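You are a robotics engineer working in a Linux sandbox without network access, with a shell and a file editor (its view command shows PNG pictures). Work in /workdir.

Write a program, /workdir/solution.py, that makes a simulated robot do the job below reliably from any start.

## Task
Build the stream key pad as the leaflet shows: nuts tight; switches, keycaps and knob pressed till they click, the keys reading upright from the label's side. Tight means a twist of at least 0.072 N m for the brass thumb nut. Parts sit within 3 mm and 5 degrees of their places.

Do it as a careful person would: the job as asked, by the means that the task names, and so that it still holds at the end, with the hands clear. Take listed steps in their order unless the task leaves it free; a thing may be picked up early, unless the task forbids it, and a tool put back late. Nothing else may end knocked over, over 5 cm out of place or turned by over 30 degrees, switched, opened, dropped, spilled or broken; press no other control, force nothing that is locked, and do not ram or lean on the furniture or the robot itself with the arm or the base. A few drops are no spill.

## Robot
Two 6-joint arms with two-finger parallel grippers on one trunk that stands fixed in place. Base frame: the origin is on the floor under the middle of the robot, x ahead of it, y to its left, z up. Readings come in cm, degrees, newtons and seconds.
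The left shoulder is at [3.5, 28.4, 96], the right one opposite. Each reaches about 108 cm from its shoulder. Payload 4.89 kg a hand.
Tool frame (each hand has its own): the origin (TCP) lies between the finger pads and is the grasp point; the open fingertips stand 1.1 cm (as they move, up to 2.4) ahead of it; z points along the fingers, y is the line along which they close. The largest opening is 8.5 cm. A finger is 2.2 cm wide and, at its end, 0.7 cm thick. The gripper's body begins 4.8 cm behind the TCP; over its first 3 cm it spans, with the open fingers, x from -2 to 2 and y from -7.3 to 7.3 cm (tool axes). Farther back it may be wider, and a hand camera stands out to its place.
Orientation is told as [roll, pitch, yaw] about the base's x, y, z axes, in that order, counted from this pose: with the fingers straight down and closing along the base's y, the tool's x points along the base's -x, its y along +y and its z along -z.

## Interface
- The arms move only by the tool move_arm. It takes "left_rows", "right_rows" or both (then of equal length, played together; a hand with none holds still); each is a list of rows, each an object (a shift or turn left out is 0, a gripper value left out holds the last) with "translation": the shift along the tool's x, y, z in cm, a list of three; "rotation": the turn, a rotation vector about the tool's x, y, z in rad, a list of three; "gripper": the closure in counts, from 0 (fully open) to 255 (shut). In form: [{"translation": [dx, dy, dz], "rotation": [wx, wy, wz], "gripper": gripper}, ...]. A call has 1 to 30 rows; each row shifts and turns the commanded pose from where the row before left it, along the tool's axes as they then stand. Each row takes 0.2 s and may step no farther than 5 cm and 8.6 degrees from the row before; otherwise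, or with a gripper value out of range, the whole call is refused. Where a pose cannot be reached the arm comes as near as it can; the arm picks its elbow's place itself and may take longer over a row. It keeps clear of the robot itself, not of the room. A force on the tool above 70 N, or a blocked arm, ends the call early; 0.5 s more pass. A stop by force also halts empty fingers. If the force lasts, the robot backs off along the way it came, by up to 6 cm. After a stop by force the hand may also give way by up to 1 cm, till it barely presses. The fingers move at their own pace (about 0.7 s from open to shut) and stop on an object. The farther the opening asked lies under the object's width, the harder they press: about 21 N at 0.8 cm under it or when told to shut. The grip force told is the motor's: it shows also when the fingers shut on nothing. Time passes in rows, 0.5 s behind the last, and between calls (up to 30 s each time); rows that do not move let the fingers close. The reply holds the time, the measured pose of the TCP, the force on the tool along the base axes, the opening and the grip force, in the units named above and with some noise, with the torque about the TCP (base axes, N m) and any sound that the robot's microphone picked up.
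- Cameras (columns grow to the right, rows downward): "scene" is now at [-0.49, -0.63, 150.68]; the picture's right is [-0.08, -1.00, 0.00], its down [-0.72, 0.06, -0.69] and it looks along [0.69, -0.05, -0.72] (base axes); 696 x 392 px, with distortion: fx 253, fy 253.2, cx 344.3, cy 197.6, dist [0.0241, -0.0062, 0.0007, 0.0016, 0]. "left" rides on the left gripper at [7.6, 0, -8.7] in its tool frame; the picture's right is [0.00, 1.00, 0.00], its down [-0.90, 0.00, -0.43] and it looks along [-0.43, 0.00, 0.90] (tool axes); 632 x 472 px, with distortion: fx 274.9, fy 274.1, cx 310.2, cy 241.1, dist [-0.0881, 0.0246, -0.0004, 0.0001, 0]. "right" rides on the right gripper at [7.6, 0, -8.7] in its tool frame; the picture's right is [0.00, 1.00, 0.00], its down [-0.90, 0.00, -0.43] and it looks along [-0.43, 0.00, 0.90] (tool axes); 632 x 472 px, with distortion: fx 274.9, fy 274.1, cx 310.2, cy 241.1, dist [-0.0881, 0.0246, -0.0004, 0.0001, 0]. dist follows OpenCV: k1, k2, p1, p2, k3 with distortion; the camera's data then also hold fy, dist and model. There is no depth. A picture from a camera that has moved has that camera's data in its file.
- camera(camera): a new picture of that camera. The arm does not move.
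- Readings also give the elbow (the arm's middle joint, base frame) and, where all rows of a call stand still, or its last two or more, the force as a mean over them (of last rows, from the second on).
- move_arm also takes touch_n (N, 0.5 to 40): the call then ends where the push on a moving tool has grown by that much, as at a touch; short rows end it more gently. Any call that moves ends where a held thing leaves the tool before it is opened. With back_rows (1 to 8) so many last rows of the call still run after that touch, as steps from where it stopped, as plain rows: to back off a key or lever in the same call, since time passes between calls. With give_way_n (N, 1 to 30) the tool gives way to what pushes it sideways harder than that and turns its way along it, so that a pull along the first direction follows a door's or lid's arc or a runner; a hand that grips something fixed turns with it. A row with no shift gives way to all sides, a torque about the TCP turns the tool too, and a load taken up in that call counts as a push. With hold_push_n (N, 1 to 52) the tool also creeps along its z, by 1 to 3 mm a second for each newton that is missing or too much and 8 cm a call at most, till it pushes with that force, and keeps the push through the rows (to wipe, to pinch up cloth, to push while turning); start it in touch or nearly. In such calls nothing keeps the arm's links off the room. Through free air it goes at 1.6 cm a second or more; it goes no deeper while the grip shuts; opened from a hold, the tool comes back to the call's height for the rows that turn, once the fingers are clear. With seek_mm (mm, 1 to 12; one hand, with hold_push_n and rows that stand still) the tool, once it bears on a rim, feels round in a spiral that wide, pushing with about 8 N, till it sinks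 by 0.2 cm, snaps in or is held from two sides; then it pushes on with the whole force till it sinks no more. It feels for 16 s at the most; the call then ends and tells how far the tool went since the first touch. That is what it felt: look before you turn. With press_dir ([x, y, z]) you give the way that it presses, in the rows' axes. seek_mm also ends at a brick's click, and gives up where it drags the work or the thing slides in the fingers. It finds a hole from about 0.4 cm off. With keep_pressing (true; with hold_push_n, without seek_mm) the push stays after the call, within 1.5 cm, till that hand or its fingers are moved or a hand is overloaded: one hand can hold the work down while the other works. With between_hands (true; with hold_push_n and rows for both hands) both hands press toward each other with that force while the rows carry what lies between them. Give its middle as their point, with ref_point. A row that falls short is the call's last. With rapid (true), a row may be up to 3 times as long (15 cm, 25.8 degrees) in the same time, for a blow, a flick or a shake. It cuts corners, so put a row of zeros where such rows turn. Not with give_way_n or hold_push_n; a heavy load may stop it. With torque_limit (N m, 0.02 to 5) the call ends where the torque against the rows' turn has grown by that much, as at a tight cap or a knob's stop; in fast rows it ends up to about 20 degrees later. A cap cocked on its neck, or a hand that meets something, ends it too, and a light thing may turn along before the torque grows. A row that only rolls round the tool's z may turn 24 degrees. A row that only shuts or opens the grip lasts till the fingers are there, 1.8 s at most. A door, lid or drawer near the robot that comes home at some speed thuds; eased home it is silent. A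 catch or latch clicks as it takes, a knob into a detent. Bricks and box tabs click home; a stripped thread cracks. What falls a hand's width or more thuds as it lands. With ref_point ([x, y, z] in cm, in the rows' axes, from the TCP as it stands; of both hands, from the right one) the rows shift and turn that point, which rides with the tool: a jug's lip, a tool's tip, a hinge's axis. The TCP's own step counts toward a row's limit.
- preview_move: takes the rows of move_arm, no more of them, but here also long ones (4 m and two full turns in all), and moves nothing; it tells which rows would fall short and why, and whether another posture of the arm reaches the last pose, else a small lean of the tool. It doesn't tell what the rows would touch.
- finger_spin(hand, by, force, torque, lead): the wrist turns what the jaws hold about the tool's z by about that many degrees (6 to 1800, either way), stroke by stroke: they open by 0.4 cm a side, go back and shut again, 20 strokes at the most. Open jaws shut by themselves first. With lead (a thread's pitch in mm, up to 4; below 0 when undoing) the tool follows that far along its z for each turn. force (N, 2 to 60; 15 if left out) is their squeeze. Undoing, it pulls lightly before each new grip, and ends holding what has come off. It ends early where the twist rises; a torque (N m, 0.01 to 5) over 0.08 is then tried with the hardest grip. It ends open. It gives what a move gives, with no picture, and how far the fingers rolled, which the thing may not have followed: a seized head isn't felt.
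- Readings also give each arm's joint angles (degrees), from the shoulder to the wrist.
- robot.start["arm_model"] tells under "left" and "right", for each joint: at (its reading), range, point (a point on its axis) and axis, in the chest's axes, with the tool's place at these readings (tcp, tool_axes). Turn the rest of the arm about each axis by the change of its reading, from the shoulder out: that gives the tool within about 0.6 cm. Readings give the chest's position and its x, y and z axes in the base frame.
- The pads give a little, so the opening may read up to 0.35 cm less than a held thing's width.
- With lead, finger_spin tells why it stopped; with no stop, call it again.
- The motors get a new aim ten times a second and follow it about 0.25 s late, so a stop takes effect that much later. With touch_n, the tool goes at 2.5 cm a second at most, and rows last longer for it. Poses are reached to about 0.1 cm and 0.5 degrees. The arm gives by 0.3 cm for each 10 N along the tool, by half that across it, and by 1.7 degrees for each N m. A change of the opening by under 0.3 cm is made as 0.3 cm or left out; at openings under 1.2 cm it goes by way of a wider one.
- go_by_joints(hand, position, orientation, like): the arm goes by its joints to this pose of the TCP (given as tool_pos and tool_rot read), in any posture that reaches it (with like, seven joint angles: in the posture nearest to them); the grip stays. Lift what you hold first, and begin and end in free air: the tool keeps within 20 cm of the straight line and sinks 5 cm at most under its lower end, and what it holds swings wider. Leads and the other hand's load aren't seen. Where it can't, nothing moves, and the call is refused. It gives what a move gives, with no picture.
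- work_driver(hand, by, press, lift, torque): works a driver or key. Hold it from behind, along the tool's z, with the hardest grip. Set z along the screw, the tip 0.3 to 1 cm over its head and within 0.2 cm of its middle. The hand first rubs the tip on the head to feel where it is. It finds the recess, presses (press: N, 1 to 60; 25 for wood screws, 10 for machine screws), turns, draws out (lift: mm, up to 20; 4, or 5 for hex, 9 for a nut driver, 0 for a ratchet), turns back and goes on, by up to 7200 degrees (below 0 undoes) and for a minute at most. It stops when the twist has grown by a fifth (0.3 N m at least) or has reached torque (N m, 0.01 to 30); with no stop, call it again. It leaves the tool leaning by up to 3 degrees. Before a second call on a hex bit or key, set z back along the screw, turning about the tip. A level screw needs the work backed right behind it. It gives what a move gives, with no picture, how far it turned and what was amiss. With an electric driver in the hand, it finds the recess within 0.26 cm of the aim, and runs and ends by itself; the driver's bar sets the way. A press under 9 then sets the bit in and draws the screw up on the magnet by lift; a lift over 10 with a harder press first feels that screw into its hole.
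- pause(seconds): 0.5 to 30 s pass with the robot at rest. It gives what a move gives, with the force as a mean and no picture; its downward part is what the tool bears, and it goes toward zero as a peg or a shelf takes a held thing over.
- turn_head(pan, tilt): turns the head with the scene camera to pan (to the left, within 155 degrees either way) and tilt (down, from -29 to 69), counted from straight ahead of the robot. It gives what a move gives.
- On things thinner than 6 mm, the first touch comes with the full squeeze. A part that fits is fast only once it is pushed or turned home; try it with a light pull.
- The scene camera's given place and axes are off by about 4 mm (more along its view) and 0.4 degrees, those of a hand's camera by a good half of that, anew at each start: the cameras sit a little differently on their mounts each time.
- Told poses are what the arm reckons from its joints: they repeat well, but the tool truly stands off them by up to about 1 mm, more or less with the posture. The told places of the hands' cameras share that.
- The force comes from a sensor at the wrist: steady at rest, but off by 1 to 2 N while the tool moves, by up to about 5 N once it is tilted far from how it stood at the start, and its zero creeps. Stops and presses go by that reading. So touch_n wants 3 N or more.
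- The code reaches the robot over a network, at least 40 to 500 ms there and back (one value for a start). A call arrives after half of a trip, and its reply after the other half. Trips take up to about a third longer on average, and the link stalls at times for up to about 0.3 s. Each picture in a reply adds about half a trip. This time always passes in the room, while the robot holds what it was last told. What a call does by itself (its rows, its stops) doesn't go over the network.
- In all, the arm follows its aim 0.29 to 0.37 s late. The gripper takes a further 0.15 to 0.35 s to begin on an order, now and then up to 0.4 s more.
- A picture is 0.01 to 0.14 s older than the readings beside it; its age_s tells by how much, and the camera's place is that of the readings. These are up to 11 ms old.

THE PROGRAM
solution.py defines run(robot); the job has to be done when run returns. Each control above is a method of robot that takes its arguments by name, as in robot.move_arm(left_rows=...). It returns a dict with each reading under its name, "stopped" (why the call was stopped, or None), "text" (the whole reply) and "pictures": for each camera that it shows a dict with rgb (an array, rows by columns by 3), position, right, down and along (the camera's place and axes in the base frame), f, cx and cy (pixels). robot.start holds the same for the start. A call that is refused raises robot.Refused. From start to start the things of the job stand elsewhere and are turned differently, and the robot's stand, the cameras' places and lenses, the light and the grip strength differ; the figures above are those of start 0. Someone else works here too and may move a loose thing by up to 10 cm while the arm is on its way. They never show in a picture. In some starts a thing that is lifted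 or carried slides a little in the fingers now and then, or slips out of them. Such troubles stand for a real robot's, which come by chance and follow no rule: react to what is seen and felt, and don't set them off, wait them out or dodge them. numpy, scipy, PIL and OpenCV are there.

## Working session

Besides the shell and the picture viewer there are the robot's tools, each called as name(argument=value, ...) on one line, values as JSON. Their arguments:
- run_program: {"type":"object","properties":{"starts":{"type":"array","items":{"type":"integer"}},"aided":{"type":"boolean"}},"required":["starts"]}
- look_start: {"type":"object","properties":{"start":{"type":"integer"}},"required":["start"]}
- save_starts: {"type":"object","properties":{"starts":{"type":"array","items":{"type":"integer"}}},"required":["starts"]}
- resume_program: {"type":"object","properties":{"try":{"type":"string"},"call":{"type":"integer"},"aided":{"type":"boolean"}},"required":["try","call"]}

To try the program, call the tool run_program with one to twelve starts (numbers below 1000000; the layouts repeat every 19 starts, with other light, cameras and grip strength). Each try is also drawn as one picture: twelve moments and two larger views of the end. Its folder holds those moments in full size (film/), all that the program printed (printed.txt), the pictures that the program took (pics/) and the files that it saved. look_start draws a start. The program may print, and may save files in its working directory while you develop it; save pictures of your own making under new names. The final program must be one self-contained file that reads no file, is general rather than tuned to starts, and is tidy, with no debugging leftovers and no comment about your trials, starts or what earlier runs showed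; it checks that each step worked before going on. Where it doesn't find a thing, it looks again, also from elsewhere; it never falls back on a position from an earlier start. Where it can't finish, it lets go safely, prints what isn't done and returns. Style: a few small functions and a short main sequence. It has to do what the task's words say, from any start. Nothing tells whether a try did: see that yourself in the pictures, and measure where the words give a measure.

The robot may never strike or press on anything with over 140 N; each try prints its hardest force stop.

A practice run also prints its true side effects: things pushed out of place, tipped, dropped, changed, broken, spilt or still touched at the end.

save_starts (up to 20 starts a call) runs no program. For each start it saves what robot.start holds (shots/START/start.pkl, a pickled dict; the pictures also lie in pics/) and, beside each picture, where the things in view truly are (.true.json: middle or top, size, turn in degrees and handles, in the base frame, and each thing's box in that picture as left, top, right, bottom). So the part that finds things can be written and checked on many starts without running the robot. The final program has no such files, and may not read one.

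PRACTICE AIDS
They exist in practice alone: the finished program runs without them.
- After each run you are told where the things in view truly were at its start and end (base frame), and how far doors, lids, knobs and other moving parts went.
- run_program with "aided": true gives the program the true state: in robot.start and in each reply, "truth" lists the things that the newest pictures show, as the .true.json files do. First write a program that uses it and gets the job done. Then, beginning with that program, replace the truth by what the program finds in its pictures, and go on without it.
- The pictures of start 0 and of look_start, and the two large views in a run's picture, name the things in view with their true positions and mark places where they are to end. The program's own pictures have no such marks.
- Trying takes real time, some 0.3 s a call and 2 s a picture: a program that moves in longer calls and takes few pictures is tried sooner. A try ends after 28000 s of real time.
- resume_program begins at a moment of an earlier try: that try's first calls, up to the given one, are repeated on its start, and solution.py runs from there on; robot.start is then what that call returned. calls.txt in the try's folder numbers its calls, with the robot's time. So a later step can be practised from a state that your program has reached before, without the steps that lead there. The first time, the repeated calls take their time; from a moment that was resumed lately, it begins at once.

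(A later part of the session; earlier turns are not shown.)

View /workdir/scratch/all_scene.png

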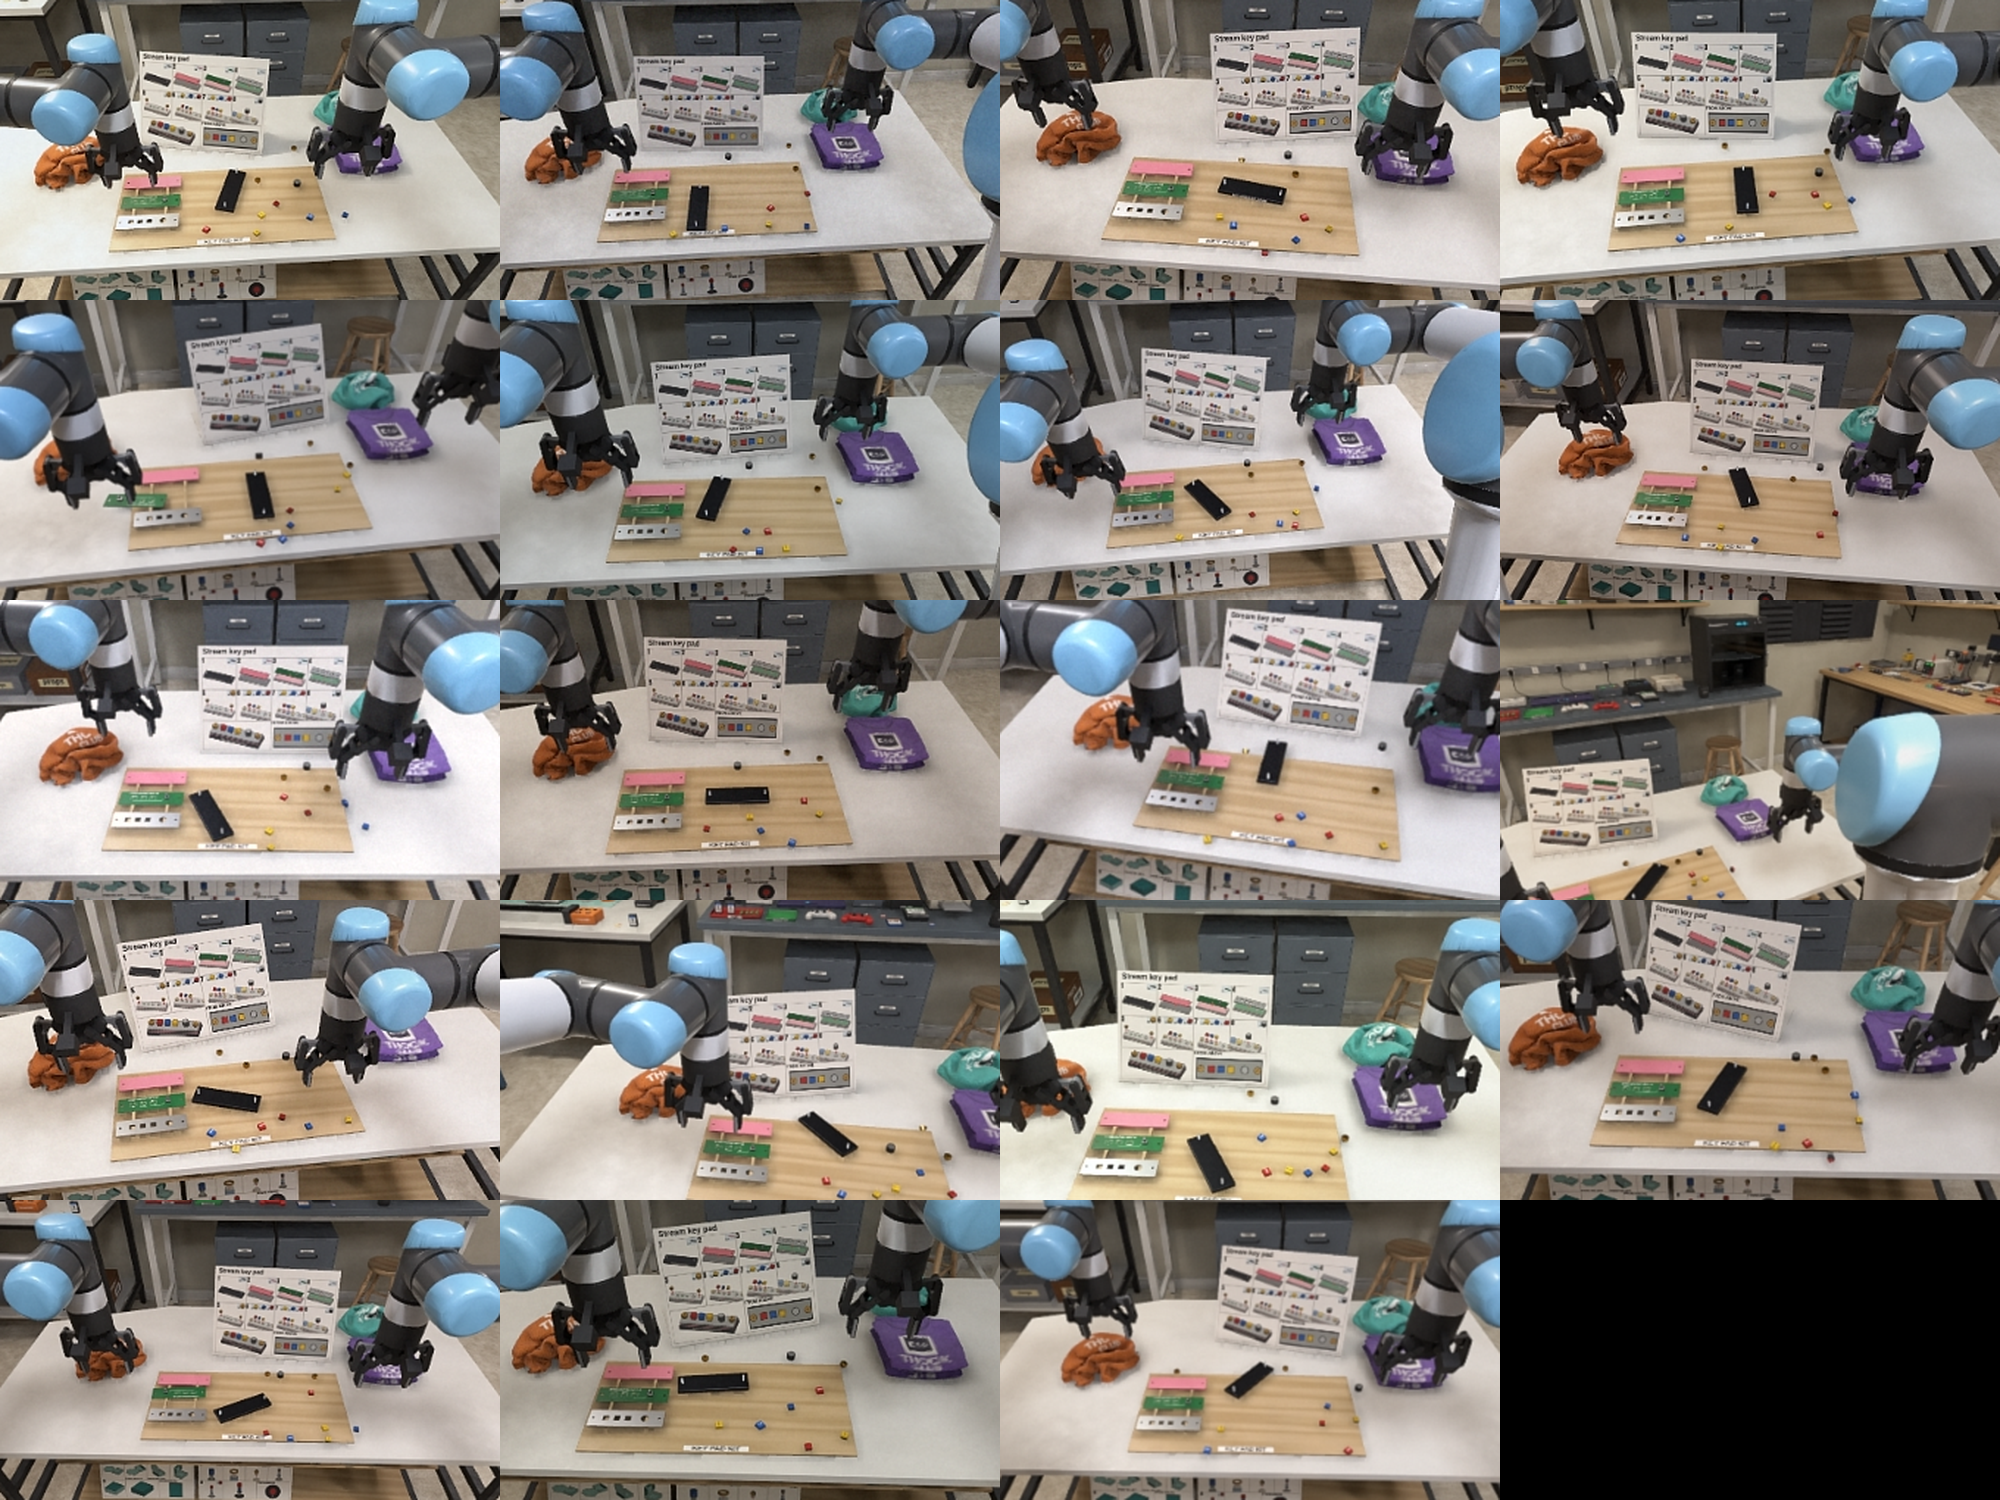

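View /workdir/scratch/leaf0.png

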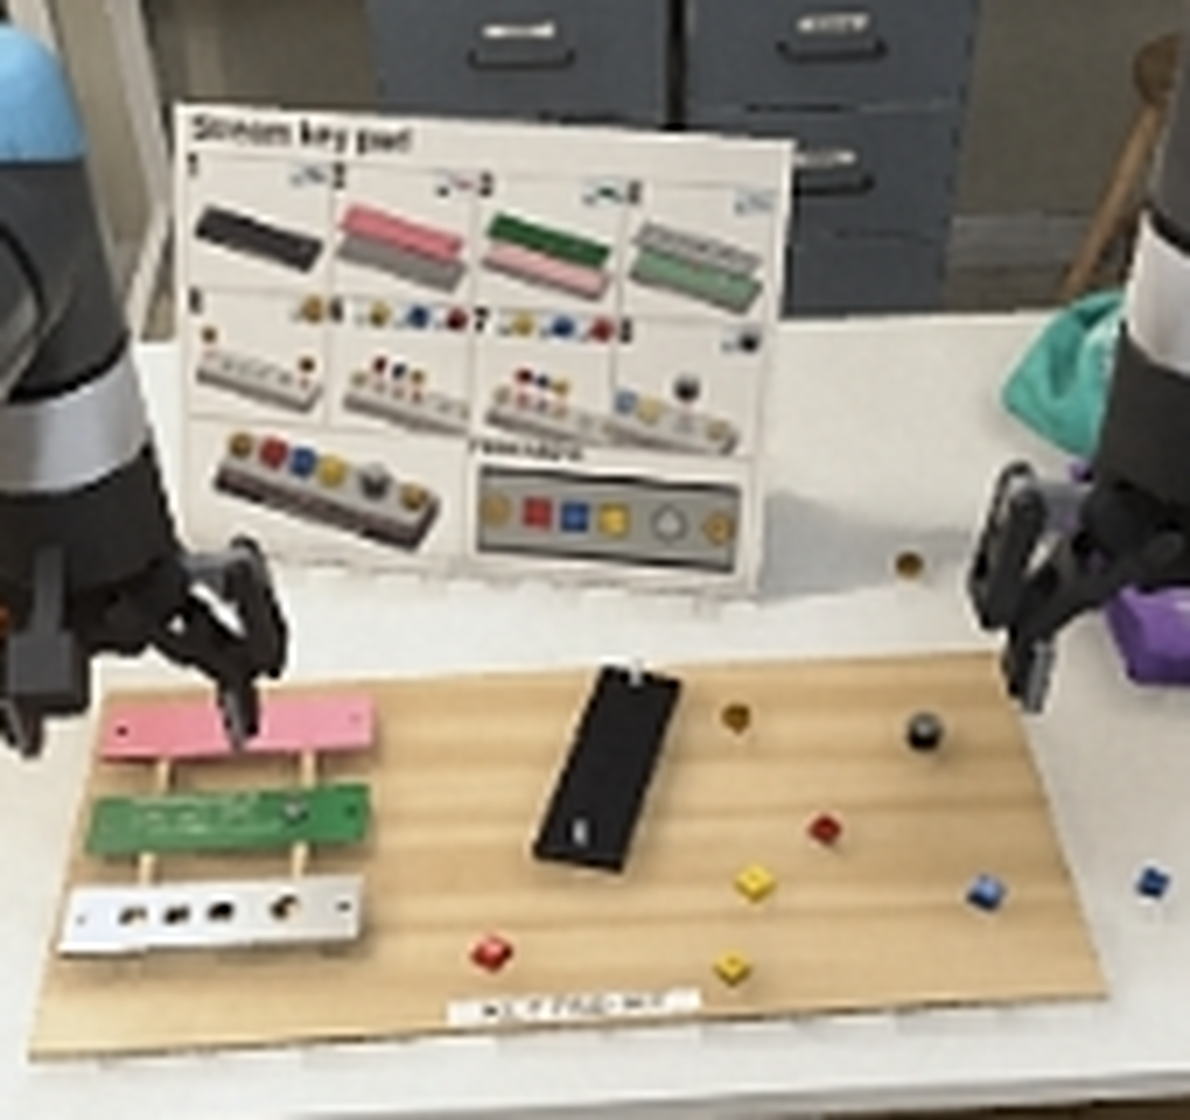

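```bash
cd /workdir; python3 - <<'E'
import json,glob,pickle
from PIL import Image
for s in range(19):
    d={}
    for c in ('scene','left','right'):
        for t in json.load(open(f'shots/{s}/pics/000_{c}.true.json'))['things']:
            d[(t['name'],tuple(t.get('centre',t.get('top',[]))))]=t
    st=pickle.load(open(f'shots/{s}/start.pkl','rb'))
    print('---',s,st['left_tool_pos'],st['left_tool_rot'],st['right_tool_pos'],st['right_tool_rot'],st['head pan, tilt'],st['chest position'])
    o=[]
    for (n,c),t in d.items():
        if 'size' not in t: o.append(str(t)); continue
        if 'shirt' in n: continue
        nn=''.join(w[:3] for w in n.split() if w!='pad')
        o.append(f"{nn}({c[0]},{c[1]},{c[2]}|{t['yaw']:.0f}"+(f" TILT{t['tilt']}" if t['tilt'] else '')+')')
    print(' '.join(o))
E
```

```text
--- 0 [59.22, 18.56, 96.82] [0.0, 0.0, -0.1] [50.77, -23.69, 104.74] [0.0, 0.0, 0.0] [-4.5, 46.0] [-0.0, -0.0, 95.99]
strbas(79.5,-3.5,74.2|-17) pinfoashe(84.2,20.1,73.7|-90) grecirboa(76.2,20.0,74.4|-90) silswipla(68.2,20.0,73.7|-90) brathunut(83.4,-11.8,73.3|-76) brathunut(99.4,-25.8,72.6|-15) redswi(73.2,-16.2,73.5|133) redkey(64.9,4.1,73.2|56) bluswi(68.1,-35.2,72.8|147) blukey(67.5,-25.0,73.2|54) yelswi(62.6,-9.5,73.5|128) yelkey(69.1,-11.5,73.2|38) blavolkno(81.2,-23.7,73.5|-9) keykitboa(74.8,-0.5,72.7|-90)
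--- 1 [59.47, 23.41, 102.72] [0.0, 0.0, 0.0] [70.84, -30.61, 102.44] [0.0, 0.0, -0.1] [-3.5, 45.2] [-0.01, 0.01, 96.0]
strbas(75.4,6.9,74.2|-3) pinfoashe(89.5,24.5,73.7|-90) grecirboa(81.5,24.5,74.4|-90) silswipla(73.5,24.5,73.7|-90) brathunut(103.8,-24.0,72.6|23) brathunut(90.7,-24.1,73.3|-134) redswi(79.1,-25.7,73.5|101) redkey(74.0,-14.0,73.2|130) bluswi(66.3,-23.1,73.5|-12) blukey(67.2,-0.4,73.2|-88) yelswi(67.6,-12.7,73.5|165) yelkey(65.9,13.6,73.2|-150) keykitboa(80.0,4.0,72.7|-90)
--- 2 [66.49, 41.47, 100.79] [0.0, -0.1, 0.0] [57.99, -21.46, 100.31] [0.0, 0.0, -0.1] [4.5, 45.7] [0.01, -0.0, 96.0]
strbas(78.1,4.5,74.2|-101) pinfoashe(84.5,29.5,73.7|-90) grecirboa(76.5,29.5,74.4|-90) silswipla(68.5,29.5,73.7|-90) brathunut(90.7,8.2,72.9|2 TILT46) brathunut(85.4,-6.7,73.3|-111) redswi(58.7,0.3,72.7|-90 TILT100) redkey(70.1,-8.8,73.2|115) bluswi(62.7,-6.7,73.5|137) blukey(66.1,8.2,73.2|-177) yelswi(66.7,-14.5,73.5|-125) yelkey(68.6,11.9,73.2|100) blavolkno(94.1,-4.7,72.8|48) {'name': 'orange t-shirt', 'centre': [95.8, 56.8, 74.8], 'corners': [[97.3, 44.6, 73.6], [106.5, 52.5, 73.9], [95.7, 67.2, 74.3], [84.1, 59.7, 73.2]], 'top_z': 81.4, 'own_corners': [[84.8, 61.5, 72.2], [96.2, 51.1, 72.1], [94.1, 53.0, 73.7], [92.0, 64.9, 72.1]], 'lies_open': 0.21, 'neck': [102.6, 54.6, 72.6], 'box': [623, 356, 636, 397]} keykitboa(75.0,9.0,72.7|-90)
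--- 3 [64.45, 20.11, 106.77] [0.0, 0.1, -0.1] [64.04, -31.53, 97.8] [0.0, 0.0, 0.0] [-5.8, 44.8] [0.01, 0.01, 96.01]
strbas(81.7,-10.1,74.2|178) pinfoashe(89.5,14.5,73.7|-90) grecirboa(81.5,14.5,74.4|-90) silswipla(73.5,14.5,73.7|-90) brathunut(96.3,-36.0,72.6|162) redswi(79.3,-17.0,73.5|146) redkey(78.2,-28.2,73.2|100) bluswi(75.7,-37.5,72.8|128) blukey(66.6,7.0,73.2|40) yelswi(68.9,-4.8,73.5|-49) yelkey(73.8,-30.4,73.2|111) blavolkno(86.5,-31.1,73.5|-109) keykitboa(80.0,-6.0,72.7|-90)
--- 4 [53.44, 16.92, 100.62] [0.0, 0.0, -0.1] [61.37, -46.31, 106.15] [0.0, 0.0, -0.1] [-6.8, 44.6] [0.01, -0.01, 96.01]
strbas(79.3,-14.6,74.2|0) pinfoashe(89.5,9.5,73.7|-90) grecirboa(81.4,18.3,74.0|76 TILT7) silswipla(73.5,9.5,73.7|-90) brathunut(100.6,-33.6,72.6|-175) brathunut(88.9,-42.5,72.6|69) redswi(72.6,-21.6,73.5|-44) redkey(63.5,-12.7,72.5|-124) bluswi(67.6,-20.7,73.5|38) blukey(63.8,-18.1,72.8|123 TILT17) yelswi(78.8,-35.8,73.5|165) yelkey(84.4,-40.2,73.2|-157) blavolkno(96.0,-17.0,73.2|11 TILT23)
--- 5 [51.87, 21.36, 105.77] [0.0, 0.1, 0.0] [70.47, -26.95, 100.74] [0.0, 0.0, 0.0] [-2.8, 44.8] [-0.0, -0.01, 95.99]
strbas(80.4,3.0,74.2|-17) pinfoashe(84.1,19.9,73.7|-91) grecirboa(76.1,20.0,74.4|-91) silswipla(68.1,20.2,73.7|-91) brathunut(98.7,-28.4,72.6|-7) brathunut(82.5,-26.9,73.3|-123) redswi(61.4,-1.7,73.5|-36) redkey(67.2,-10.9,73.2|-79) bluswi(67.4,-5.3,73.5|48) blukey(60.8,-8.2,73.2|-97) yelswi(78.0,-32.4,72.8|-118) yelkey(61.2,-15.0,73.2|-179) blavolkno(95.0,-7.8,72.8|176) keykitboa(74.3,-0.4,72.7|-91)
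--- 6 [54.3, 24.21, 98.38] [0.0, 0.0, 0.0] [70.62, -27.25, 101.23] [0.0, -0.1, -0.1] [-5.7, 46.9] [0.02, 0.0, 96.0]
strbas(73.5,1.9,74.2|33) pinfoashe(83.6,20.3,73.7|-89) grecirboa(75.6,20.2,74.4|-89) silswipla(67.6,20.1,73.7|-89) brathunut(86.8,-29.8,73.3|135) brathunut(82.9,-12.5,73.3|-80) redswi(66.1,-10.8,73.5|-63) redkey(61.0,-22.3,73.2|-114) bluswi(75.3,-32.1,72.8|-24) blukey(62.2,-18.2,73.2|-16) yelswi(65.7,-23.5,73.5|39) yelkey(60.1,10.0,73.2|148) blavolkno(88.6,-11.9,73.5|-74) keykitboa(74.5,-0.3,72.7|-89)
--- 7 [70.03, 39.84, 99.12] [0.0, 0.0, 0.0] [52.12, -20.6, 103.54] [0.0, 0.0, 0.0] [4.2, 45.0] [-0.01, 0.0, 95.99]
strbas(84.2,6.4,74.1|19 TILT1) pinfoashe(84.5,29.5,73.7|-90) grecirboa(76.5,29.5,74.4|-90) silswipla(68.5,29.5,73.7|-90) brathunut(89.0,-9.0,73.3|-56) redswi(75.1,-20.8,73.5|-17) redkey(66.9,-15.9,73.2|-84) bluswi(63.4,1.7,73.5|149) blukey(62.9,20.5,73.2|-2) yelswi(67.4,11.3,73.5|77) yelkey(60.4,10.7,73.2|-118) blavolkno(96.2,-18.0,72.8|139) {'name': 'orange t-shirt', 'centre': [95.8, 56.8, 74.8], 'corners': [[97.3, 44.6, 73.6], [106.5, 52.5, 73.9], [95.7, 67.2, 74.3], [84.1, 59.7, 73.2]], 'top_z': 81.4, 'own_corners': [[84.8, 61.5, 72.2], [96.2, 51.1, 72.1], [94.1, 53.0, 73.7], [92.0, 64.9, 72.1]], 'lies_open': 0.21, 'neck': [102.6, 54.6, 72.6], 'box': [592, 342, 636, 412]} keykitboa(75.0,9.0,72.7|-90)
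--- 8 [68.32, 22.32, 102.33] [0.0, 0.0, 0.0] [51.76, -21.53, 105.68] [0.0, 0.0, -0.1] [-0.7, 45.7] [0.0, -0.0, 95.99]
strbas(72.4,7.6,74.2|-155) pinfoashe(86.2,23.4,73.7|-91) grecirboa(78.2,23.5,74.4|-91) silswipla(70.2,23.6,73.7|-91) brathunut(81.9,-23.5,73.3|-178) brathunut(86.3,-12.2,73.3|116) redswi(72.9,-17.3,73.5|112) redkey(78.8,-11.6,73.2|57) bluswi(68.7,-31.2,72.8|65) blukey(76.7,-27.5,72.9|88 TILT37) yelswi(61.7,-7.2,73.5|59) yelkey(66.9,-7.1,73.2|141) blavolkno(91.0,-19.0,73.5|158) keykitboa(76.4,3.0,72.7|-91)
--- 9 [63.99, 27.9, 100.44] [0.0, 0.0, 0.0] [67.08, -26.6, 106.37] [0.0, 0.0, 0.0] [-2.3, 46.3] [-0.03, -0.0, 95.99]
strbas(75.4,-2.1,74.2|90) pinfoashe(82.7,20.9,73.7|-89) grecirboa(74.7,20.8,74.4|-89) silswipla(66.7,20.7,73.7|-89) brathunut(94.0,-17.9,72.6|-34) brathunut(90.8,-27.3,72.6|-131) redswi(64.3,5.9,73.5|-100) redkey(73.1,-20.0,73.2|176) bluswi(63.2,-7.6,73.5|27) blukey(59.3,-15.0,73.2|-117) yelswi(68.0,-23.1,73.5|54) yelkey(67.8,-5.1,73.2|-3) blavolkno(87.6,-2.6,73.5|35) keykitboa(73.5,0.2,72.7|-89) {'name': 'orange t-shirt', 'centre': [95.8, 46.8, 74.8], 'corners': [[97.3, 34.6, 73.6], [106.5, 42.5, 73.9], [95.7, 57.2, 74.3], [84.1, 49.7, 73.2]], 'top_z': 81.4, 'own_corners': [[84.8, 51.5, 72.2], [96.2, 41.1, 72.1], [94.1, 43.0, 73.7], [92.0, 54.9, 72.1]], 'lies_open': 0.21, 'neck': [102.6, 44.6, 72.6], 'box': [596, 284, 636, 358]}
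--- 10 [55.73, 24.22, 102.29] [0.0, -0.1, 0.0] [65.71, -20.75, 103.13] [0.0, 0.0, -0.1] [10.3, 45.5] [-0.02, -0.0, 95.99]
strbas(92.0,10.0,74.1|178 TILT1) pinfoashe(89.5,29.5,73.7|-90) grecirboa(81.5,29.5,74.4|-90) silswipla(73.5,29.5,73.7|-90) brathunut(95.7,17.8,72.9|25 TILT48) brathunut(85.4,-16.1,73.3|48) redswi(69.0,-5.6,73.5|-149) redkey(72.6,6.0,73.2|122) bluswi(65.2,2.4,73.5|124) blukey(74.0,1.0,73.2|-133) yelswi(68.0,-17.3,73.5|116) yelkey(63.7,21.0,72.5|21) blavolkno(104.1,-18.6,72.8|-92) keykitboa(80.0,9.0,72.7|-90)
--- 11 [54.52, 13.02, 100.59] [0.0, -0.1, -0.1] [62.85, -48.99, 97.99] [0.0, 0.0, 0.0] [-25.8, 30.8] [0.01, 0.0, 96.0]
strbas(88.2,-14.1,74.2|136) pinfoashe(93.3,10.9,73.7|-91) grecirboa(87.5,9.8,74.4|94) silswipla(77.3,11.2,73.7|-91) brathunut(101.4,-9.7,72.6|-112) redswi(83.2,-40.9,72.7|85 TILT100) redkey(86.2,-27.9,73.2|16) bluswi(76.6,-23.8,73.5|-10) blukey(74.1,-32.8,73.2|22) yelswi(82.0,-27.1,73.5|-19) yelkey(82.4,-31.0,73.2|19) blavolkno(95.6,-33.8,73.5|-54)
--- 12 [59.95, 18.03, 103.51] [-0.1, 0.0, 0.0] [58.46, -24.28, 97.1] [0.0, 0.0, 0.0] [-6.8, 44.4] [0.01, 0.01, 95.99]
strbas(79.7,-5.6,74.2|71) pinfoashe(88.4,13.6,73.7|-88) grecirboa(80.5,13.3,74.4|-88) silswipla(72.5,13.0,73.7|-88) brathunut(100.2,-5.3,72.6|106) brathunut(92.6,-12.2,73.3|-53) redswi(72.0,-18.7,73.5|-23) redkey(69.6,-13.2,73.2|-73) bluswi(68.2,-24.4,73.5|-78) blukey(69.0,-1.1,73.2|139) yelswi(69.1,-34.4,73.5|-106) yelkey(63.7,-6.4,72.8|164 TILT28) blavolkno(95.3,-23.9,73.5|-178) keykitboa(79.7,-7.2,72.7|-88)
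--- 13 [53.84, 15.66, 101.97] [0.0, 0.0, 0.0] [55.5, -34.83, 106.91] [0.0, 0.0, 0.0] [8.8, 39.1] [0.0, 0.0, 95.99]
strbas(85.4,-7.5,74.2|43) pinfoashe(84.1,15.4,73.7|-88) grecirboa(76.1,15.1,74.4|-88) silswipla(68.1,14.9,73.7|-88) brathunut(81.9,-37.2,72.6|171) brathunut(91.7,-32.9,72.9|33 TILT47) redswi(69.2,-35.4,73.5|125) redkey(69.1,-7.4,73.2|-165) bluswi(74.8,-29.4,73.5|-78) blukey(65.6,-10.9,73.2|-23) yelswi(66.5,-18.7,73.5|-130) yelkey(69.1,-23.2,73.2|-106) blavolkno(82.0,-23.4,73.5|59) keykitboa(75.2,-5.4,72.7|-88)
--- 14 [52.56, 32.25, 101.55] [0.0, -0.1, 0.1] [60.94, -28.41, 100.99] [0.0, 0.0, -0.1] [2.4, 40.0] [0.02, -0.0, 95.99]
strbas(71.4,9.5,74.2|26) pinfoashe(84.5,29.5,73.7|-90) grecirboa(76.5,29.5,74.4|-90) silswipla(68.5,29.5,73.7|-90) brathunut(81.2,-22.5,72.6|-51) redswi(70.7,-16.6,73.5|50) redkey(69.1,-3.4,73.2|-156) bluswi(69.1,-12.6,73.5|-140) blukey(80.0,-2.2,73.2|-40) yelswi(75.9,-19.0,73.5|130) yelkey(69.7,-8.4,73.2|-113) blavolkno(94.7,-5.6,72.8|-96) keykitboa(75.0,9.0,72.7|-90)
--- 15 [65.08, 24.14, 101.21] [0.0, 0.0, 0.0] [56.41, -31.75, 100.23] [0.0, 0.0, 0.0] [0.7, 46.1] [0.01, -0.01, 96.0]
strbas(78.1,5.6,74.2|157) pinfoashe(85.0,24.2,73.7|-91) grecirboa(77.0,24.3,74.4|-91) silswipla(69.0,24.4,73.7|-91) brathunut(84.6,-20.0,73.3|-70) brathunut(89.4,-17.7,73.3|7) redswi(57.5,-18.1,72.7|-98 TILT140) redkey(61.3,-13.5,73.2|123) bluswi(65.5,-8.1,73.5|1) blukey(76.2,-26.1,73.2|5) yelswi(67.9,-25.8,73.5|173) yelkey(60.4,-6.4,73.2|-34) blavolkno(89.7,-13.0,73.5|120) keykitboa(75.2,3.8,72.7|-91)
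--- 16 [60.42, 29.37, 101.67] [0.1, 0.0, -0.1] [56.0, -27.93, 102.59] [0.0, 0.0, -0.1] [0.6, 44.3] [-0.0, -0.0, 95.99]
strbas(77.1,0.3,74.2|117) pinfoashe(89.5,19.5,73.7|-90) grecirboa(83.3,20.5,74.4|93) silswipla(73.5,19.5,73.7|-90) brathunut(92.5,-23.4,73.3|-153) brathunut(93.4,-7.7,73.3|-126) redswi(67.3,-6.4,73.5|14) redkey(84.7,-21.3,73.2|178) bluswi(69.9,-32.5,72.8|-102) blukey(65.6,-13.1,73.2|-90) yelswi(65.2,-23.6,73.5|170) yelkey(69.7,-23.4,73.2|-77) blavolkno(93.0,-12.1,73.5|42)
--- 17 [55.81, 21.1, 104.99] [-0.1, 0.1, 0.0] [63.52, -20.62, 105.83] [0.0, 0.0, -0.1] [1.1, 43.8] [-0.0, -0.01, 96.01]
strbas(86.0,9.4,74.2|96) pinfoashe(89.2,28.0,73.7|-90) grecirboa(81.2,28.0,74.4|-90) silswipla(73.2,28.0,73.7|-90) brathunut(96.3,12.3,72.6|-74) brathunut(94.8,-23.3,72.8|-108 TILT17) redswi(66.5,-12.3,73.5|96) redkey(84.4,-16.3,73.2|101) bluswi(78.5,-9.1,73.5|97) blukey(72.6,-2.0,73.2|-52) yelswi(69.9,-20.3,73.5|-111) yelkey(72.4,7.2,73.2|7) blavolkno(97.9,-10.0,72.8|164) keykitboa(79.8,7.5,72.7|-90)
--- 18 [72.38, 31.72, 100.0] [0.0, 0.0, 0.0] [53.45, -29.19, 104.18] [0.0, 0.2, 0.0] [1.1, 45.1] [-0.0, -0.01, 96.01]
strbas(87.4,-0.5,74.1|141 TILT2) pinfoashe(85.0,20.8,73.7|-90) grecirboa(77.0,20.8,74.4|-90) silswipla(69.0,20.9,73.7|-90) brathunut(91.5,22.0,72.6|30) brathunut(93.4,-11.5,72.6|-132) redswi(70.2,-19.8,73.5|-96) redkey(61.1,-25.2,73.2|-50) bluswi(76.6,-22.1,73.5|-118) blukey(60.7,10.1,73.2|77) yelswi(71.6,-29.1,73.5|3) yelkey(67.8,7.1,73.2|179) blavolkno(84.8,-32.4,72.8|124) {'name': 'orange t-shirt', 'centre': [95.8, 46.9, 74.8], 'corners': [[97.2, 34.6, 73.6], [106.5, 42.5, 73.9], [95.7, 57.3, 74.3], [84.1, 49.8, 73.2]], 'top_z': 81.4, 'own_corners': [[84.7, 51.5, 72.2], [96.2, 41.1, 72.1], [94.1, 43.0, 73.7], [92.0, 54.9, 72.1]], 'lies_open': 0.21, 'neck':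 [102.6, 44.6, 72.6], 'box': [588, 331, 636, 406]} keykitboa(75.3,0.3,72.7|-90)
```

```bash
cd /workdir; cat > tools/exlib.py <<'E'
import pickle
import numpy as np
import cv2
from scipy.spatial.transform import Rotation as Rot

DOWN = np.diag([-1.0, 1.0, -1.0])

def rpy(r, p, y):
    return Rot.from_euler('xyz', [r, p, y], degrees=True).as_matrix() @ DOWN

class X:
    def __init__(s, robot):
        s.robot = robot; s.last = robot.start; s.shots = []
    def pose(s, h):
        return np.array(s.last[h + '_tool_pos'], float), rpy(*s.last[h + '_tool_rot'])
    def call(s, name, **kw):
        r = getattr(s.robot, name)(**kw)
        if 'left_tool_pos' in r: s.last = r
        return r
    def rows(s, h, p1, R1, step=4.0, grip=None, deg=8.0):
        p0, R0 = s.pose(h)
        w = Rot.from_matrix(R0.T @ R1).as_rotvec()
        n = int(max(1, np.ceil(np.linalg.norm(p1 - p0) / step), np.ceil(np.degrees(np.linalg.norm(w)) / deg)))
        out = []
        for i in range(n):
            Ri = R0 @ Rot.from_rotvec(w * i / n).as_matrix()
            row = dict(translation=(Ri.T @ (p1 - p0) / n).tolist(), rotation=(w / n).tolist())
            if grip is not None: row['gripper'] = grip
            out.append(row)
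        return out
    def go(s, h, p, R=None, step=4.0, grip=None, **kw):
        if R is None: R = s.pose(h)[1]
        rows = s.rows(h, np.array(p, float), R, step, grip)
        for i in range(0, len(rows), 30):
            r = s.call('move_arm', **{h + '_rows': rows[i:i + 30]}, **kw)
            if r['stopped']: break
        s.say(h, 'go', np.round(p, 2))
        return r
    def say(s, h, *a):
        r = s.last
        print(*a, '|', r['clock'], r[h + '_tool_pos'], r[h + '_tool_rot'], 'F', r[h + '_contact_force'], 'T', r[h + '_wrist_torque'], 'w', r[h + '_gripper_width'], r[h + '_finger_force'], r['stopped'], {k: v for k, v in r.items() if 'sound' in k})
    def grip(s, h, g, n=1):
        r = s.call('move_arm', **{h + '_rows': [dict(gripper=g)] * n}); s.say(h, 'grip', g); return r
    def shot(s, h, name, cam=None):
        r = s.robot.camera(camera=cam or h)
        s.shots.append(dict(name=name, pic=r['pictures'][cam or h], pose=s.pose(h), truth=r.get('truth'), width=s.last[h + '_gripper_width']))
        return r
    def save(s):
        pickle.dump(s.shots, open('shots.pkl', 'wb'))
    def look(s, h, target, dist, yaw, pitch, name):
        R = rpy(0, 0, yaw) @ Rot.from_euler('y', pitch, degrees=True).as_matrix()
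        cam = np.array(target) - dist * (R @ np.array([-0.43, 0, 0.903]))
        s.go(h, cam - R @ np.array([7.6, 0, -8.7]), R)
        return s.shot(h, name)
E
python3 - <<'E'
import pickle,numpy as np
s=pickle.load(open('shots/0/start.pkl','rb'));p=s['pictures']['scene']
for u,v in [(277,160),(358,164.5)]:
    d=p['along']+(u-p['cx'])/p['f']*p['right']+(v-p['cy'])/p['f']*p['down']
    print(p['position']+d*(72-p['position'][2])/d[2])
for u,v in [(275,95),(363,100)]:
    d=p['along']+(u-p['cx'])/p['f']*p['right']+(v-p['cy'])/p['f']*p['down']
    for x in (110,115,120,125):print(p['position']+d*(x-p['position'][0])/d[0])
E
cat > scratch/ex1.py <<'E'

def run(robot):
    x = X(robot)
    x.go('left', [55, 40, 100])
    r = x.go('right', [65, -10, 100])
    print(r['text']); print(r.keys(), list(r['pictures']))
    r = x.look('right', [110, 2, 86], 34, 0, -50, 'leaf') if False else None
    R = rpy(0, -50, 0)
    print(R)
    x.go('right', [85, 0, 92], R); r = x.shot('right', 'leaf0')
    print(r['text']); print(r.keys())
    x.go('right', [98, 8, 92], R); x.shot('right', 'leaf1')
    x.go('right', [98, -6, 92], R); x.shot('right', 'leaf2')
    x.go('right', [96, -6, 82], R); x.shot('right', 'leaf3')
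    x.go('right', [96, 8, 82], R); x.shot('right', 'leaf4')
    x.go('right', [75, -5, 92], rpy(0, 0, 0))
    x.go('right', [79.5, -3.5, 82], rpy(0, 0, 73)); x.shot('right', 'baseA')
    x.go('right', [79.5, -3.5, 82], rpy(0, 0, -17)); x.shot('right', 'baseB')
    x.go('right', [79.5, -3.5, 82], rpy(0, 0, -107)); x.shot('right', 'baseC')
    x.go('right', [75, -10, 88], rpy(0, 0, 0)); x.shot('right', 'over')
    for n, p in dict(nut=(83.4, -11.8), rsw=(73.2, -16.2), ykey=(69.1, -11.5), ysw=(62.6, -9.5), rkey=(64.9, 4.1), bkey=(67.5, -25), bsw=(68.1, -35.2), knob=(81.2, -23.7)).items():
        x.go('right', [p[0], p[1], 80], rpy(0, 0, 0))
        x.go('right', [p[0] + 3, p[1], 76.3], rpy(0, 0, 0)); x.shot('right', n)
        x.go('right', [p[0] + 3, p[1], 80], rpy(0, 0, 0))
    x.go('right', [60, -30, 95])
    for n, px in dict(plate=68.2, pcb=76.2, foam=84.2).items():
        x.go('left', [px + 3, 20, 79], rpy(0, 0, 0)); x.shot('left', n)
    x.save()
E
cat tools/exlib.py scratch/ex1.py > solution.py
```

```text
[104.32146273  25.25275766  72.        ]
[ 97.52908624 -15.11419069  72.        ]
[110.          20.92022867 102.6181423 ]
[115.          21.89544039 100.44320078]
[120.          22.87065211  98.26825926]
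[125.          23.84586384  96.09331775]
[110.         -17.78578781  98.98190193]
[115.         -18.56213806  96.64240976]
[120.         -19.33848831  94.30291759]
[125.         -20.11483856  91.96342541]
```

```bash
cd /workdir; python3 - <<'E'
s=open('scratch/ex1.py').read()
s=s.replace("[85, 0, 92]","[82, 3, 97]").replace("[98, 8, 92]","[95, 14, 100]").replace("[98, -6, 92]","[93, -5, 100]").replace("[96, -6, 82]","[91, -5, 88]").replace("[96, 8, 82]","[93, 14, 88]")
open('scratch/ex1.py','w').write(s)
E
cat tools/exlib.py scratch/ex1.py > solution.py
```

```text
(no output)
```

run_program(starts=[0], aided=true)

```text
start 0: the program ran to its end; ended at 83 s after 60 calls; force stops 0; side effects: none; picture: runs/002_start0/film.png
truly, at the start (base frame, cm): stream pad base middle [79.5, -3.5, 74.2], turned -17.0 degrees; pink foam sheet middle [84.2, 20.1, 73.7], turned -90.0 degrees; green circuit board middle [76.2, 20.0, 74.4], turned -90.0 degrees; silver switch plate middle [68.2, 20.0, 73.7], turned -90.0 degrees; brass thumb nut middle [83.4, -11.8, 73.3], turned -76.0 degrees; brass thumb nut middle [99.4, -25.8, 72.6], turned -15.0 degrees; red pad switch middle [73.2, -16.2, 73.5], turned 133.0 degrees; red pad keycap middle [64.9, 4.1, 73.2], turned 56.0 degrees; blue pad switch middle [68.1, -35.2, 72.8], turned 147.0 degrees; blue pad keycap middle [67.5, -25.0, 73.2], turned 54.0 degrees; yellow pad switch middle [62.6, -9.5, 73.5], turned 128.0 degrees; yellow pad keycap middle [69.1, -11.5, 73.2], turned 38.0 degrees; black volume knob middle [81.2, -23.7, 73.5], turned -9.0 degrees; key pad kit board middle [74.8, -0.5, 72.7], turned -90.0 degrees
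truly, at the end (base frame, cm): stream pad base middle [79.5, -3.5, 74.2], turned -17.0 degrees; pink foam sheet middle [84.2, 20.1, 73.7], turned -90.0 degrees; green circuit board middle [76.2, 20.0, 74.4], turned -90.0 degrees; silver switch plate middle [68.2, 20.0, 73.7], turned -90.0 degrees; brass thumb nut middle [99.4, -25.8, 72.6], turned -15.0 degrees; red pad switch middle [73.2, -16.2, 73.5], turned 133.0 degrees; red pad keycap middle [64.9, 4.1, 73.2], turned 56.0 degrees; blue pad switch middle [68.1, -35.2, 72.8], turned 147.0 degrees; blue pad keycap middle [67.5, -25.0, 73.2], turned 54.0 degrees; yellow pad switch middle [62.6, -9.5, 73.5], turned 128.0 degrees; yellow pad keycap middle [65.4, -6.5, 73.2], turned 35.0 degrees; black volume knob middle [81.2, -23.7, 73.5], turned -9.0 degrees; key pad kit board middle [74.8, -0.5, 72.7], turned -90.0 degrees; leaflet middle [110.4, 4.2, 85.3], turned -101.0 degrees; orange t-shirt middle [95.8, 46.8, 74.8], its own corners (two of the hem, then the upper outer ends) [[84.8, 51.5, 72.2], [96.2, 41.1, 72.1], [94.1, 43.0, 73.7], [92.0, 54.9, 72.1]], the middle of its top edge [102.6, 44.6, 72.6], 21% lying open
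, -0.1] F [-0.2, 0.0, -0.5] T [0.0, -0.01, -0.01] w 8.52 0.1 None {}
go [62.6 -9.5 80. ] | 50.0 [62.65, -9.6, 80.06] [0.0, -0.1, -0.1] F [0.4, 0.2, -0.6] T [-0.03, 0.07, -0.01] w 8.52 0.1 None {}
go [65.6 -9.5 76.3] | 51.4 [65.56, -9.4, 76.33] [0.0, 0.1, 0.4] F [-0.3, 0.7, -0.4] T [-0.11, -0.03, 0.0] w 8.52 0.1 None {}
go [65.6 -9.5 80. ] | 53.1 [65.54, -9.59, 79.95] [0.0, 0.0, 0.0] F [0.1, 0.1, -0.8] T [-0.01, 0.02, -0.02] w 8.52 0.1 None {}
go [64.9  4.1 80. ] | 54.9 [64.96, 4.16, 79.94] [-0.2, 0.1, -0.1] F [0.1, -0.4, -0.1] T [0.07, 0.0, 0.0] w 8.52 0.1 None {}
go [67.9  4.1 76.3] | 56.2 [67.9, 4.11, 76.42] [0.4, -0.3, 0.0] F [-0.2, -0.1, -0.2] T [0.01, -0.02, 0.0] w 8.52 0.1 None {}
go [67.9  4.1 80. ] | 57.9 [67.92, 4.11, 80.02] [-0.1, 0.0, 0.0] F [-0.2, -0.1, -0.3] T [0.03, -0.01, -0.02] w 8.52 0.1 None {}
go [ 67.5 -25.   80. ] | 60.4 [67.53, -25.1, 79.97] [0.1, 0.1, 0.0] F [-0.1, 0.0, -0.3] T [-0.01, 0.01, -0.01] w 8.52 0.1 None {}
go [ 70.5 -25.   76.3] | 61.8 [70.48, -24.94, 76.27] [-0.1, 0.2, 0.0] F [0.1, 0.2, 0.1] T [-0.03, 0.01, 0.0] w 8.52 0.0 None {}
go [ 70.5 -25.   80. ] | 63.4 [70.51, -25.03, 80.02] [-0.1, -0.4, 0.0] F [-0.3, -0.2, -0.4] T [0.04, -0.02, -0.01] w 8.52 0.1 None {}
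go [ 68.1 -35.2  80. ] | 64.9 [68.12, -35.16, 80.01] [0.0, 0.1, 0.0] F [-0.4, 0.0, -0.4] T [-0.02, -0.02, -0.01] w 8.52 0.1 None {}
go [ 71.1 -35.2  76.3] | 66.2 [71.08, -35.18, 76.25] [-0.1, 0.3, 0.0] F [0.1, 0.0, 0.2] T [0.0, 0.02, 0.01] w 8.52 0.1 None {}
go [ 71.1 -35.2  80. ] | 67.8 [71.06, -35.23, 79.98] [0.3, -0.3, 0.0] F [-0.1, 0.0, -0.4] T [0.0, 0.01, -0.02] w 8.52 0.1 None {}
go [ 81.2 -23.7  80. ] | 69.7 [81.26, -23.65, 80.07] [-0.2, 0.1, 0.0] F [0.1, 0.0, -0.7] T [0.0, 0.02, 0.0] w 8.52 0.1 None {}
go [ 84.2 -23.7  76.3] | 71.0 [84.18, -23.76, 76.21] [-0.2, 0.1, 0.0] F [-0.5, -0.1, 0.0] T [0.01, -0.08, 0.0] w 8.52 0.1 None {}
go [ 84.2 -23.7  80. ] | 72.6 [84.24, -23.69, 80.06] [0.3, -0.1, 0.0] F [0.3, 0.3, -1.3] T [-0.06, 0.07, -0.02] w 8.52 0.1 None {}
go [ 60 -30  95] | 75.2 [59.86, -30.02, 94.94] [0.4, -0.2, -0.1] F [0.4, 0.5, -0.7] T [-0.06, 0.09, -0.01] w 8.52 0.2 None {}
go [71.2 20.  79. ] | 78.0 [71.13, 20.01, 78.95] [0.1, 0.1, -0.1] F [-0.5, 0.3, -0.4] T [-0.05, -0.09, 0.0] w 8.52 0.0 None {}
go [79.2 20.  79. ] | 80.1 [79.25, 20.01, 79.14] [0.0, 0.1, -0.1] F [-0.7, -0.5, 0.0] T [0.05, -0.11, 0.01] w 8.52 0.0 None {}
go [87.2 20.  79. ] | 82.1 [87.21, 20.04, 78.92] [0.0, 0.0, 0.3] F [-0.5, 0.4, 0.0] T [-0.07, -0.08, -0.01] w 8.52 0.0 None {}
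```

```bash
cd /workdir; ls runs/002_start0 runs/002_start0/pics | head -40; head -c 5000 runs/002_start0/printed.txt; head -5 runs/002_start0/calls.txt
```

```text
runs/002_start0:
calls.txt
film
film.png
pics
printed.txt
shots.pkl
solution.py

runs/002_start0/pics:
000_left.json
000_left.png
000_right.json
000_right.png
000_scene.json
000_scene.png
005_right.json
005_right.png
007_right.json
007_right.png
010_right.json
010_right.png
012_right.json
012_right.png
014_right.json
014_right.png
019_right.json
019_right.png
021_right.json
021_right.png
024_right.json
024_right.png
026_right.json
026_right.png
030_right.json
030_right.png
035_right.json
035_right.png
039_right.json
039_right.png
go [ 55  40 100] | 2.0 [54.97, 40.02, 99.96] [-0.2, -0.1, -0.1] F [0.2, -0.2, -0.3] T [0.04, 0.02, 0.0] w 8.52 0.1 None {}
go [ 65 -10 100] | 4.4 [65.02, -9.97, 100.01] [0.0, 0.1, 0.0] F [0.7, 0.1, 0.0] T [-0.01, 0.09, -0.02] w 8.52 0.2 None {}
clock: 4.4
left_tool_pos: [54.97, 40.01, 99.98]
left_tool_rot: [0.0, 0.0, -0.1]
left_contact_force: [-0.3, 0.3, -0.2]
left_wrist_torque: [-0.05, -0.05, 0.0]
left_gripper_width: 8.52
left_finger_force: 0.1
left_joint angles: [-13.5, 0.8, 0.0, 110.6, 111.4, 90.0, -13.6]
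left_elbow: [6.8, 41.5, 138.51]
right_tool_pos: [65.02, -9.97, 100.01]
right_tool_rot: [0.0, 0.1, 0.0]
right_contact_force: [0.7, 0.1, 0.0]
right_wrist_torque: [-0.01, 0.09, -0.02]
right_gripper_width: 8.52
right_finger_force: 0.2
right_joint angles: [17.0, 25.1, 0.0, 80.1, 105.1, 90.0, 17.0]
right_elbow: [23.0, -36.1, 134.49]
right joints allow a turn about the tool's z of: [150.0, -190.0]
chest position: [0.01, -0.0, 95.99]
chest axes: [[1.0, 0.0001, -0.0001], [-0.0001, 1.0, 0.0], [0.0001, 0.0, 1.0]]
head pan, tilt: [-4.5, 46.0]
dict_keys(['stopped', 'text', 'clock', 'left_tool_pos', 'left_tool_rot', 'left_contact_force', 'left_wrist_torque', 'left_gripper_width', 'left_finger_force', 'left_joint angles', 'left_elbow', 'right_tool_pos', 'right_tool_rot', 'right_contact_force', 'right_wrist_torque', 'right_gripper_width', 'right_finger_force', 'right_joint angles', 'right_elbow', "right joints allow a turn about the tool's z of", 'chest position', 'chest axes', 'head pan, tilt', 'truth', 'pictures']) []
[[-0.64278761  0.          0.76604444]
 [ 0.          1.          0.        ]
 [-0.76604444  0.         -0.64278761]]
go [82  3 97] | 6.7 [81.92, 2.99, 97.11] [0.1, -49.7, -0.3] F [1.4, 0.1, 1.9] T [-0.01, 0.29, -0.08] w 8.52 0.0 None {}
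taken
dict_keys(['stopped', 'text', 'taken', 'truth', 'pictures'])
go [ 95  14 100] | 9.4 [94.09, 13.22, 99.74] [-0.3, -50.3, 0.5] F [0.5, 0.3, 0.4] T [-0.02, 0.08, -0.08] w 8.52 0.0 None {}
go [ 93  -5 100] | 11.9 [92.99, -4.92, 99.99] [0.2, -50.3, 0.0] F [0.3, 0.3, 1.4] T [-0.02, 0.19, -0.09] w 8.52 0.0 None {}
go [91 -5 88] | 14.2 [91.03, -5.03, 87.99] [0.2, -49.9, -0.1] F [1.2, 0.2, 1.3] T [-0.01, 0.23, -0.07] w 8.52 0.1 None {}
go [93 14 88] | 16.7 [92.96, 14.0, 87.96] [0.0, -49.9, 0.0] F [1.0, 0.6, 0.4] T [-0.05, 0.11, -0.11] w 8.52 0.1 None {}
go [75 -5 92] | 19.6 [75.01, -4.85, 92.06] [0.0, -0.4, -0.1] F [0.0, 0.4, -0.6] T [-0.04, 0.03, -0.01] w 8.52 0.0 None {}
go [79.5 -3.5 82. ] | 22.5 [79.46, -3.52, 81.97] [0.5, 0.0, 73.0] F [-0.1, -0.6, 1.1] T [0.08, 0.01, -0.01] w 8.52 0.0 None {}
go [79.5 -3.5 82. ] | 26.4 [79.44, -3.52, 81.92] [0.0, 0.0, -17.1] F [0.1, -0.2, -0.1] T [0.02, 0.01, 0.0] w 8.52 0.2 None {}
go [79.5 -3.5 82. ] | 30.1 [79.44, -3.52, 82.01] [-0.2, -0.1, -107.0] F [0.0, -0.2, -1.0] T [0.03, 0.01, -0.01] w 8.52 0.0 None {}
go [ 75 -10  88] | 34.4 [74.98, -9.96, 88.08] [0.0, -0.5, 0.0] F [-0.5, 0.3, -0.1] T [-0.04, -0.06, -0.01] w 8.52 0.1 None {}
go [ 83.4 -11.8  80. ] | 36.5 [83.4, -11.82, 80.0] [0.0, 0.4, -0.1] F [-0.2, 0.0, -0.1] T [0.0, -0.01, -0.01] w 8.52 0.1 None {}
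go [ 86.4 -11.8  76.3] | 37.8 [86.45, -11.83, 76.35] [-0.1, -0.3, -0.1] F [-0.6, 0.4, 0.4] T [-0.07, -0.08, 0.0] w 8.52 0.0 None {}
go [ 86.4 -11.8  80. ] | 39.4 [86.35, -11.83, 79.96] [-0.1, 0.2, -0.1] F [-0.1, 0.1, -0.3] T [-0.01, 0.01, -0.01] w 8.52 0.0 None {}
go [ 73.2 -16.2  80. ] | 41.2 [73.17, -16.32, 79.94] [0.1, -0.1, 0.4] F [0.1, 0.2, -0.6] T [-0.03, 0.04, -0.01] w 8.52 0.0 None {}
go [ 76.2 -16.2  76.3] | 42.5 [76.25, -16.13, 76.32] [0.0, 0.1, -0.1] F [-0.6, 0.2, 0.3] T [-0.03, -0.08, -0.01] w 8.52 0.0 None {}
go [ 76.2 -16.2  80. ] | 44.1 [76.15, -16.21, 79.97] [0.0, 0.0, -0.1] F [0.1, -0.1, 0.0] T [0.02, 0.04, -0.03] w 8.52 0.0 None {}
go [ 69.1 -11.5  80. ] | 45.6 [69.18, -11.5, 79.98] [-0.1, -0.1, -0.1] F [0.3, 0.4, -0.4] T [-0.04, 0.05, -0.01] w 8.52 0.1 None {}
go [ 72.1 -11.5  76.3] | 46.9 [72.09, -11.51, 76.28] [0.0, 0.1, 0.0] F [0.0, 0.3, -0.5] T [-0.04, 0.01, -0.01] w 8.52 0.1 None {}
go [ 72.1 -11.5  80. ] | 48.4 [72.06, -11.44, 80.01] [0.0, 0.0, -0.1] F [-0.2, 0.0, -0.5] T [0.0, -0.01, -0.01] w 8.52 0.1 None {}
go [62.6 -9.5 80. ] | 50.0 [62.65, -9.6, 80.06] [0.0, -0.1, -0.1] F [0.4, 0.2, -0.6] T [-0.03, 0.07, -0.01] w 8.52 0.1 None {}
go [65.6 -9.5 76.3] | 51.4 [65.56, -9.4, 76.33] [0.0, 0.1, 0.4] F [-0.3, 0.7, -0.4] T [-0.11, -0.03, 0.0] w 8.52 0.1 None {}
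go [65.6 -9.5 80. ] | 53.1 [65.54, -9.59, 79.95] [0.0, 0.0, 0.0] F [0.1, 0.1, -0.8] T [-0.01, 0.02, -0.02] w 8.52 0.1 None {}
go [64.9  4.1 80. ] | 54.9 [64.96, 4.16, 79.94] [-0.2, 0.1, -0.1] F [0.1, -0.4, -0.1] T [0.07, 0.0, 0.0] w 8.52 0.1 None {}
go [67.9  4.1 76.3] | 56.2 [67.9, 4.11, 76.42] [0.4, -0.3, 0.0] F [-0.2, -0.1, -0.2] T [0.01, -0.02, 0.0] w 8.52 0.1 None {}
go [67.9  4.1 80. ] | 57.9 [67.92, 4.11, 80.02] [-0.1, 0.0, 0.0] F [-0.2, -0.1, -0.3] T [0.03, -0.01, -0.02] w 8.52 0.1 None {}
go [ 67.5 -25.   80. ] | 60.4 [67.53, -25.1, 79.97] [0.1, 0.1, 0.0] F [-0.1, 0.0, -0.3] T [-0.01, 0.01, 1 2.0 s move_arm
2 4.4 s move_arm
3 6.7 s move_arm
4 7.0 s camera
5 9.4 s move_arm
```

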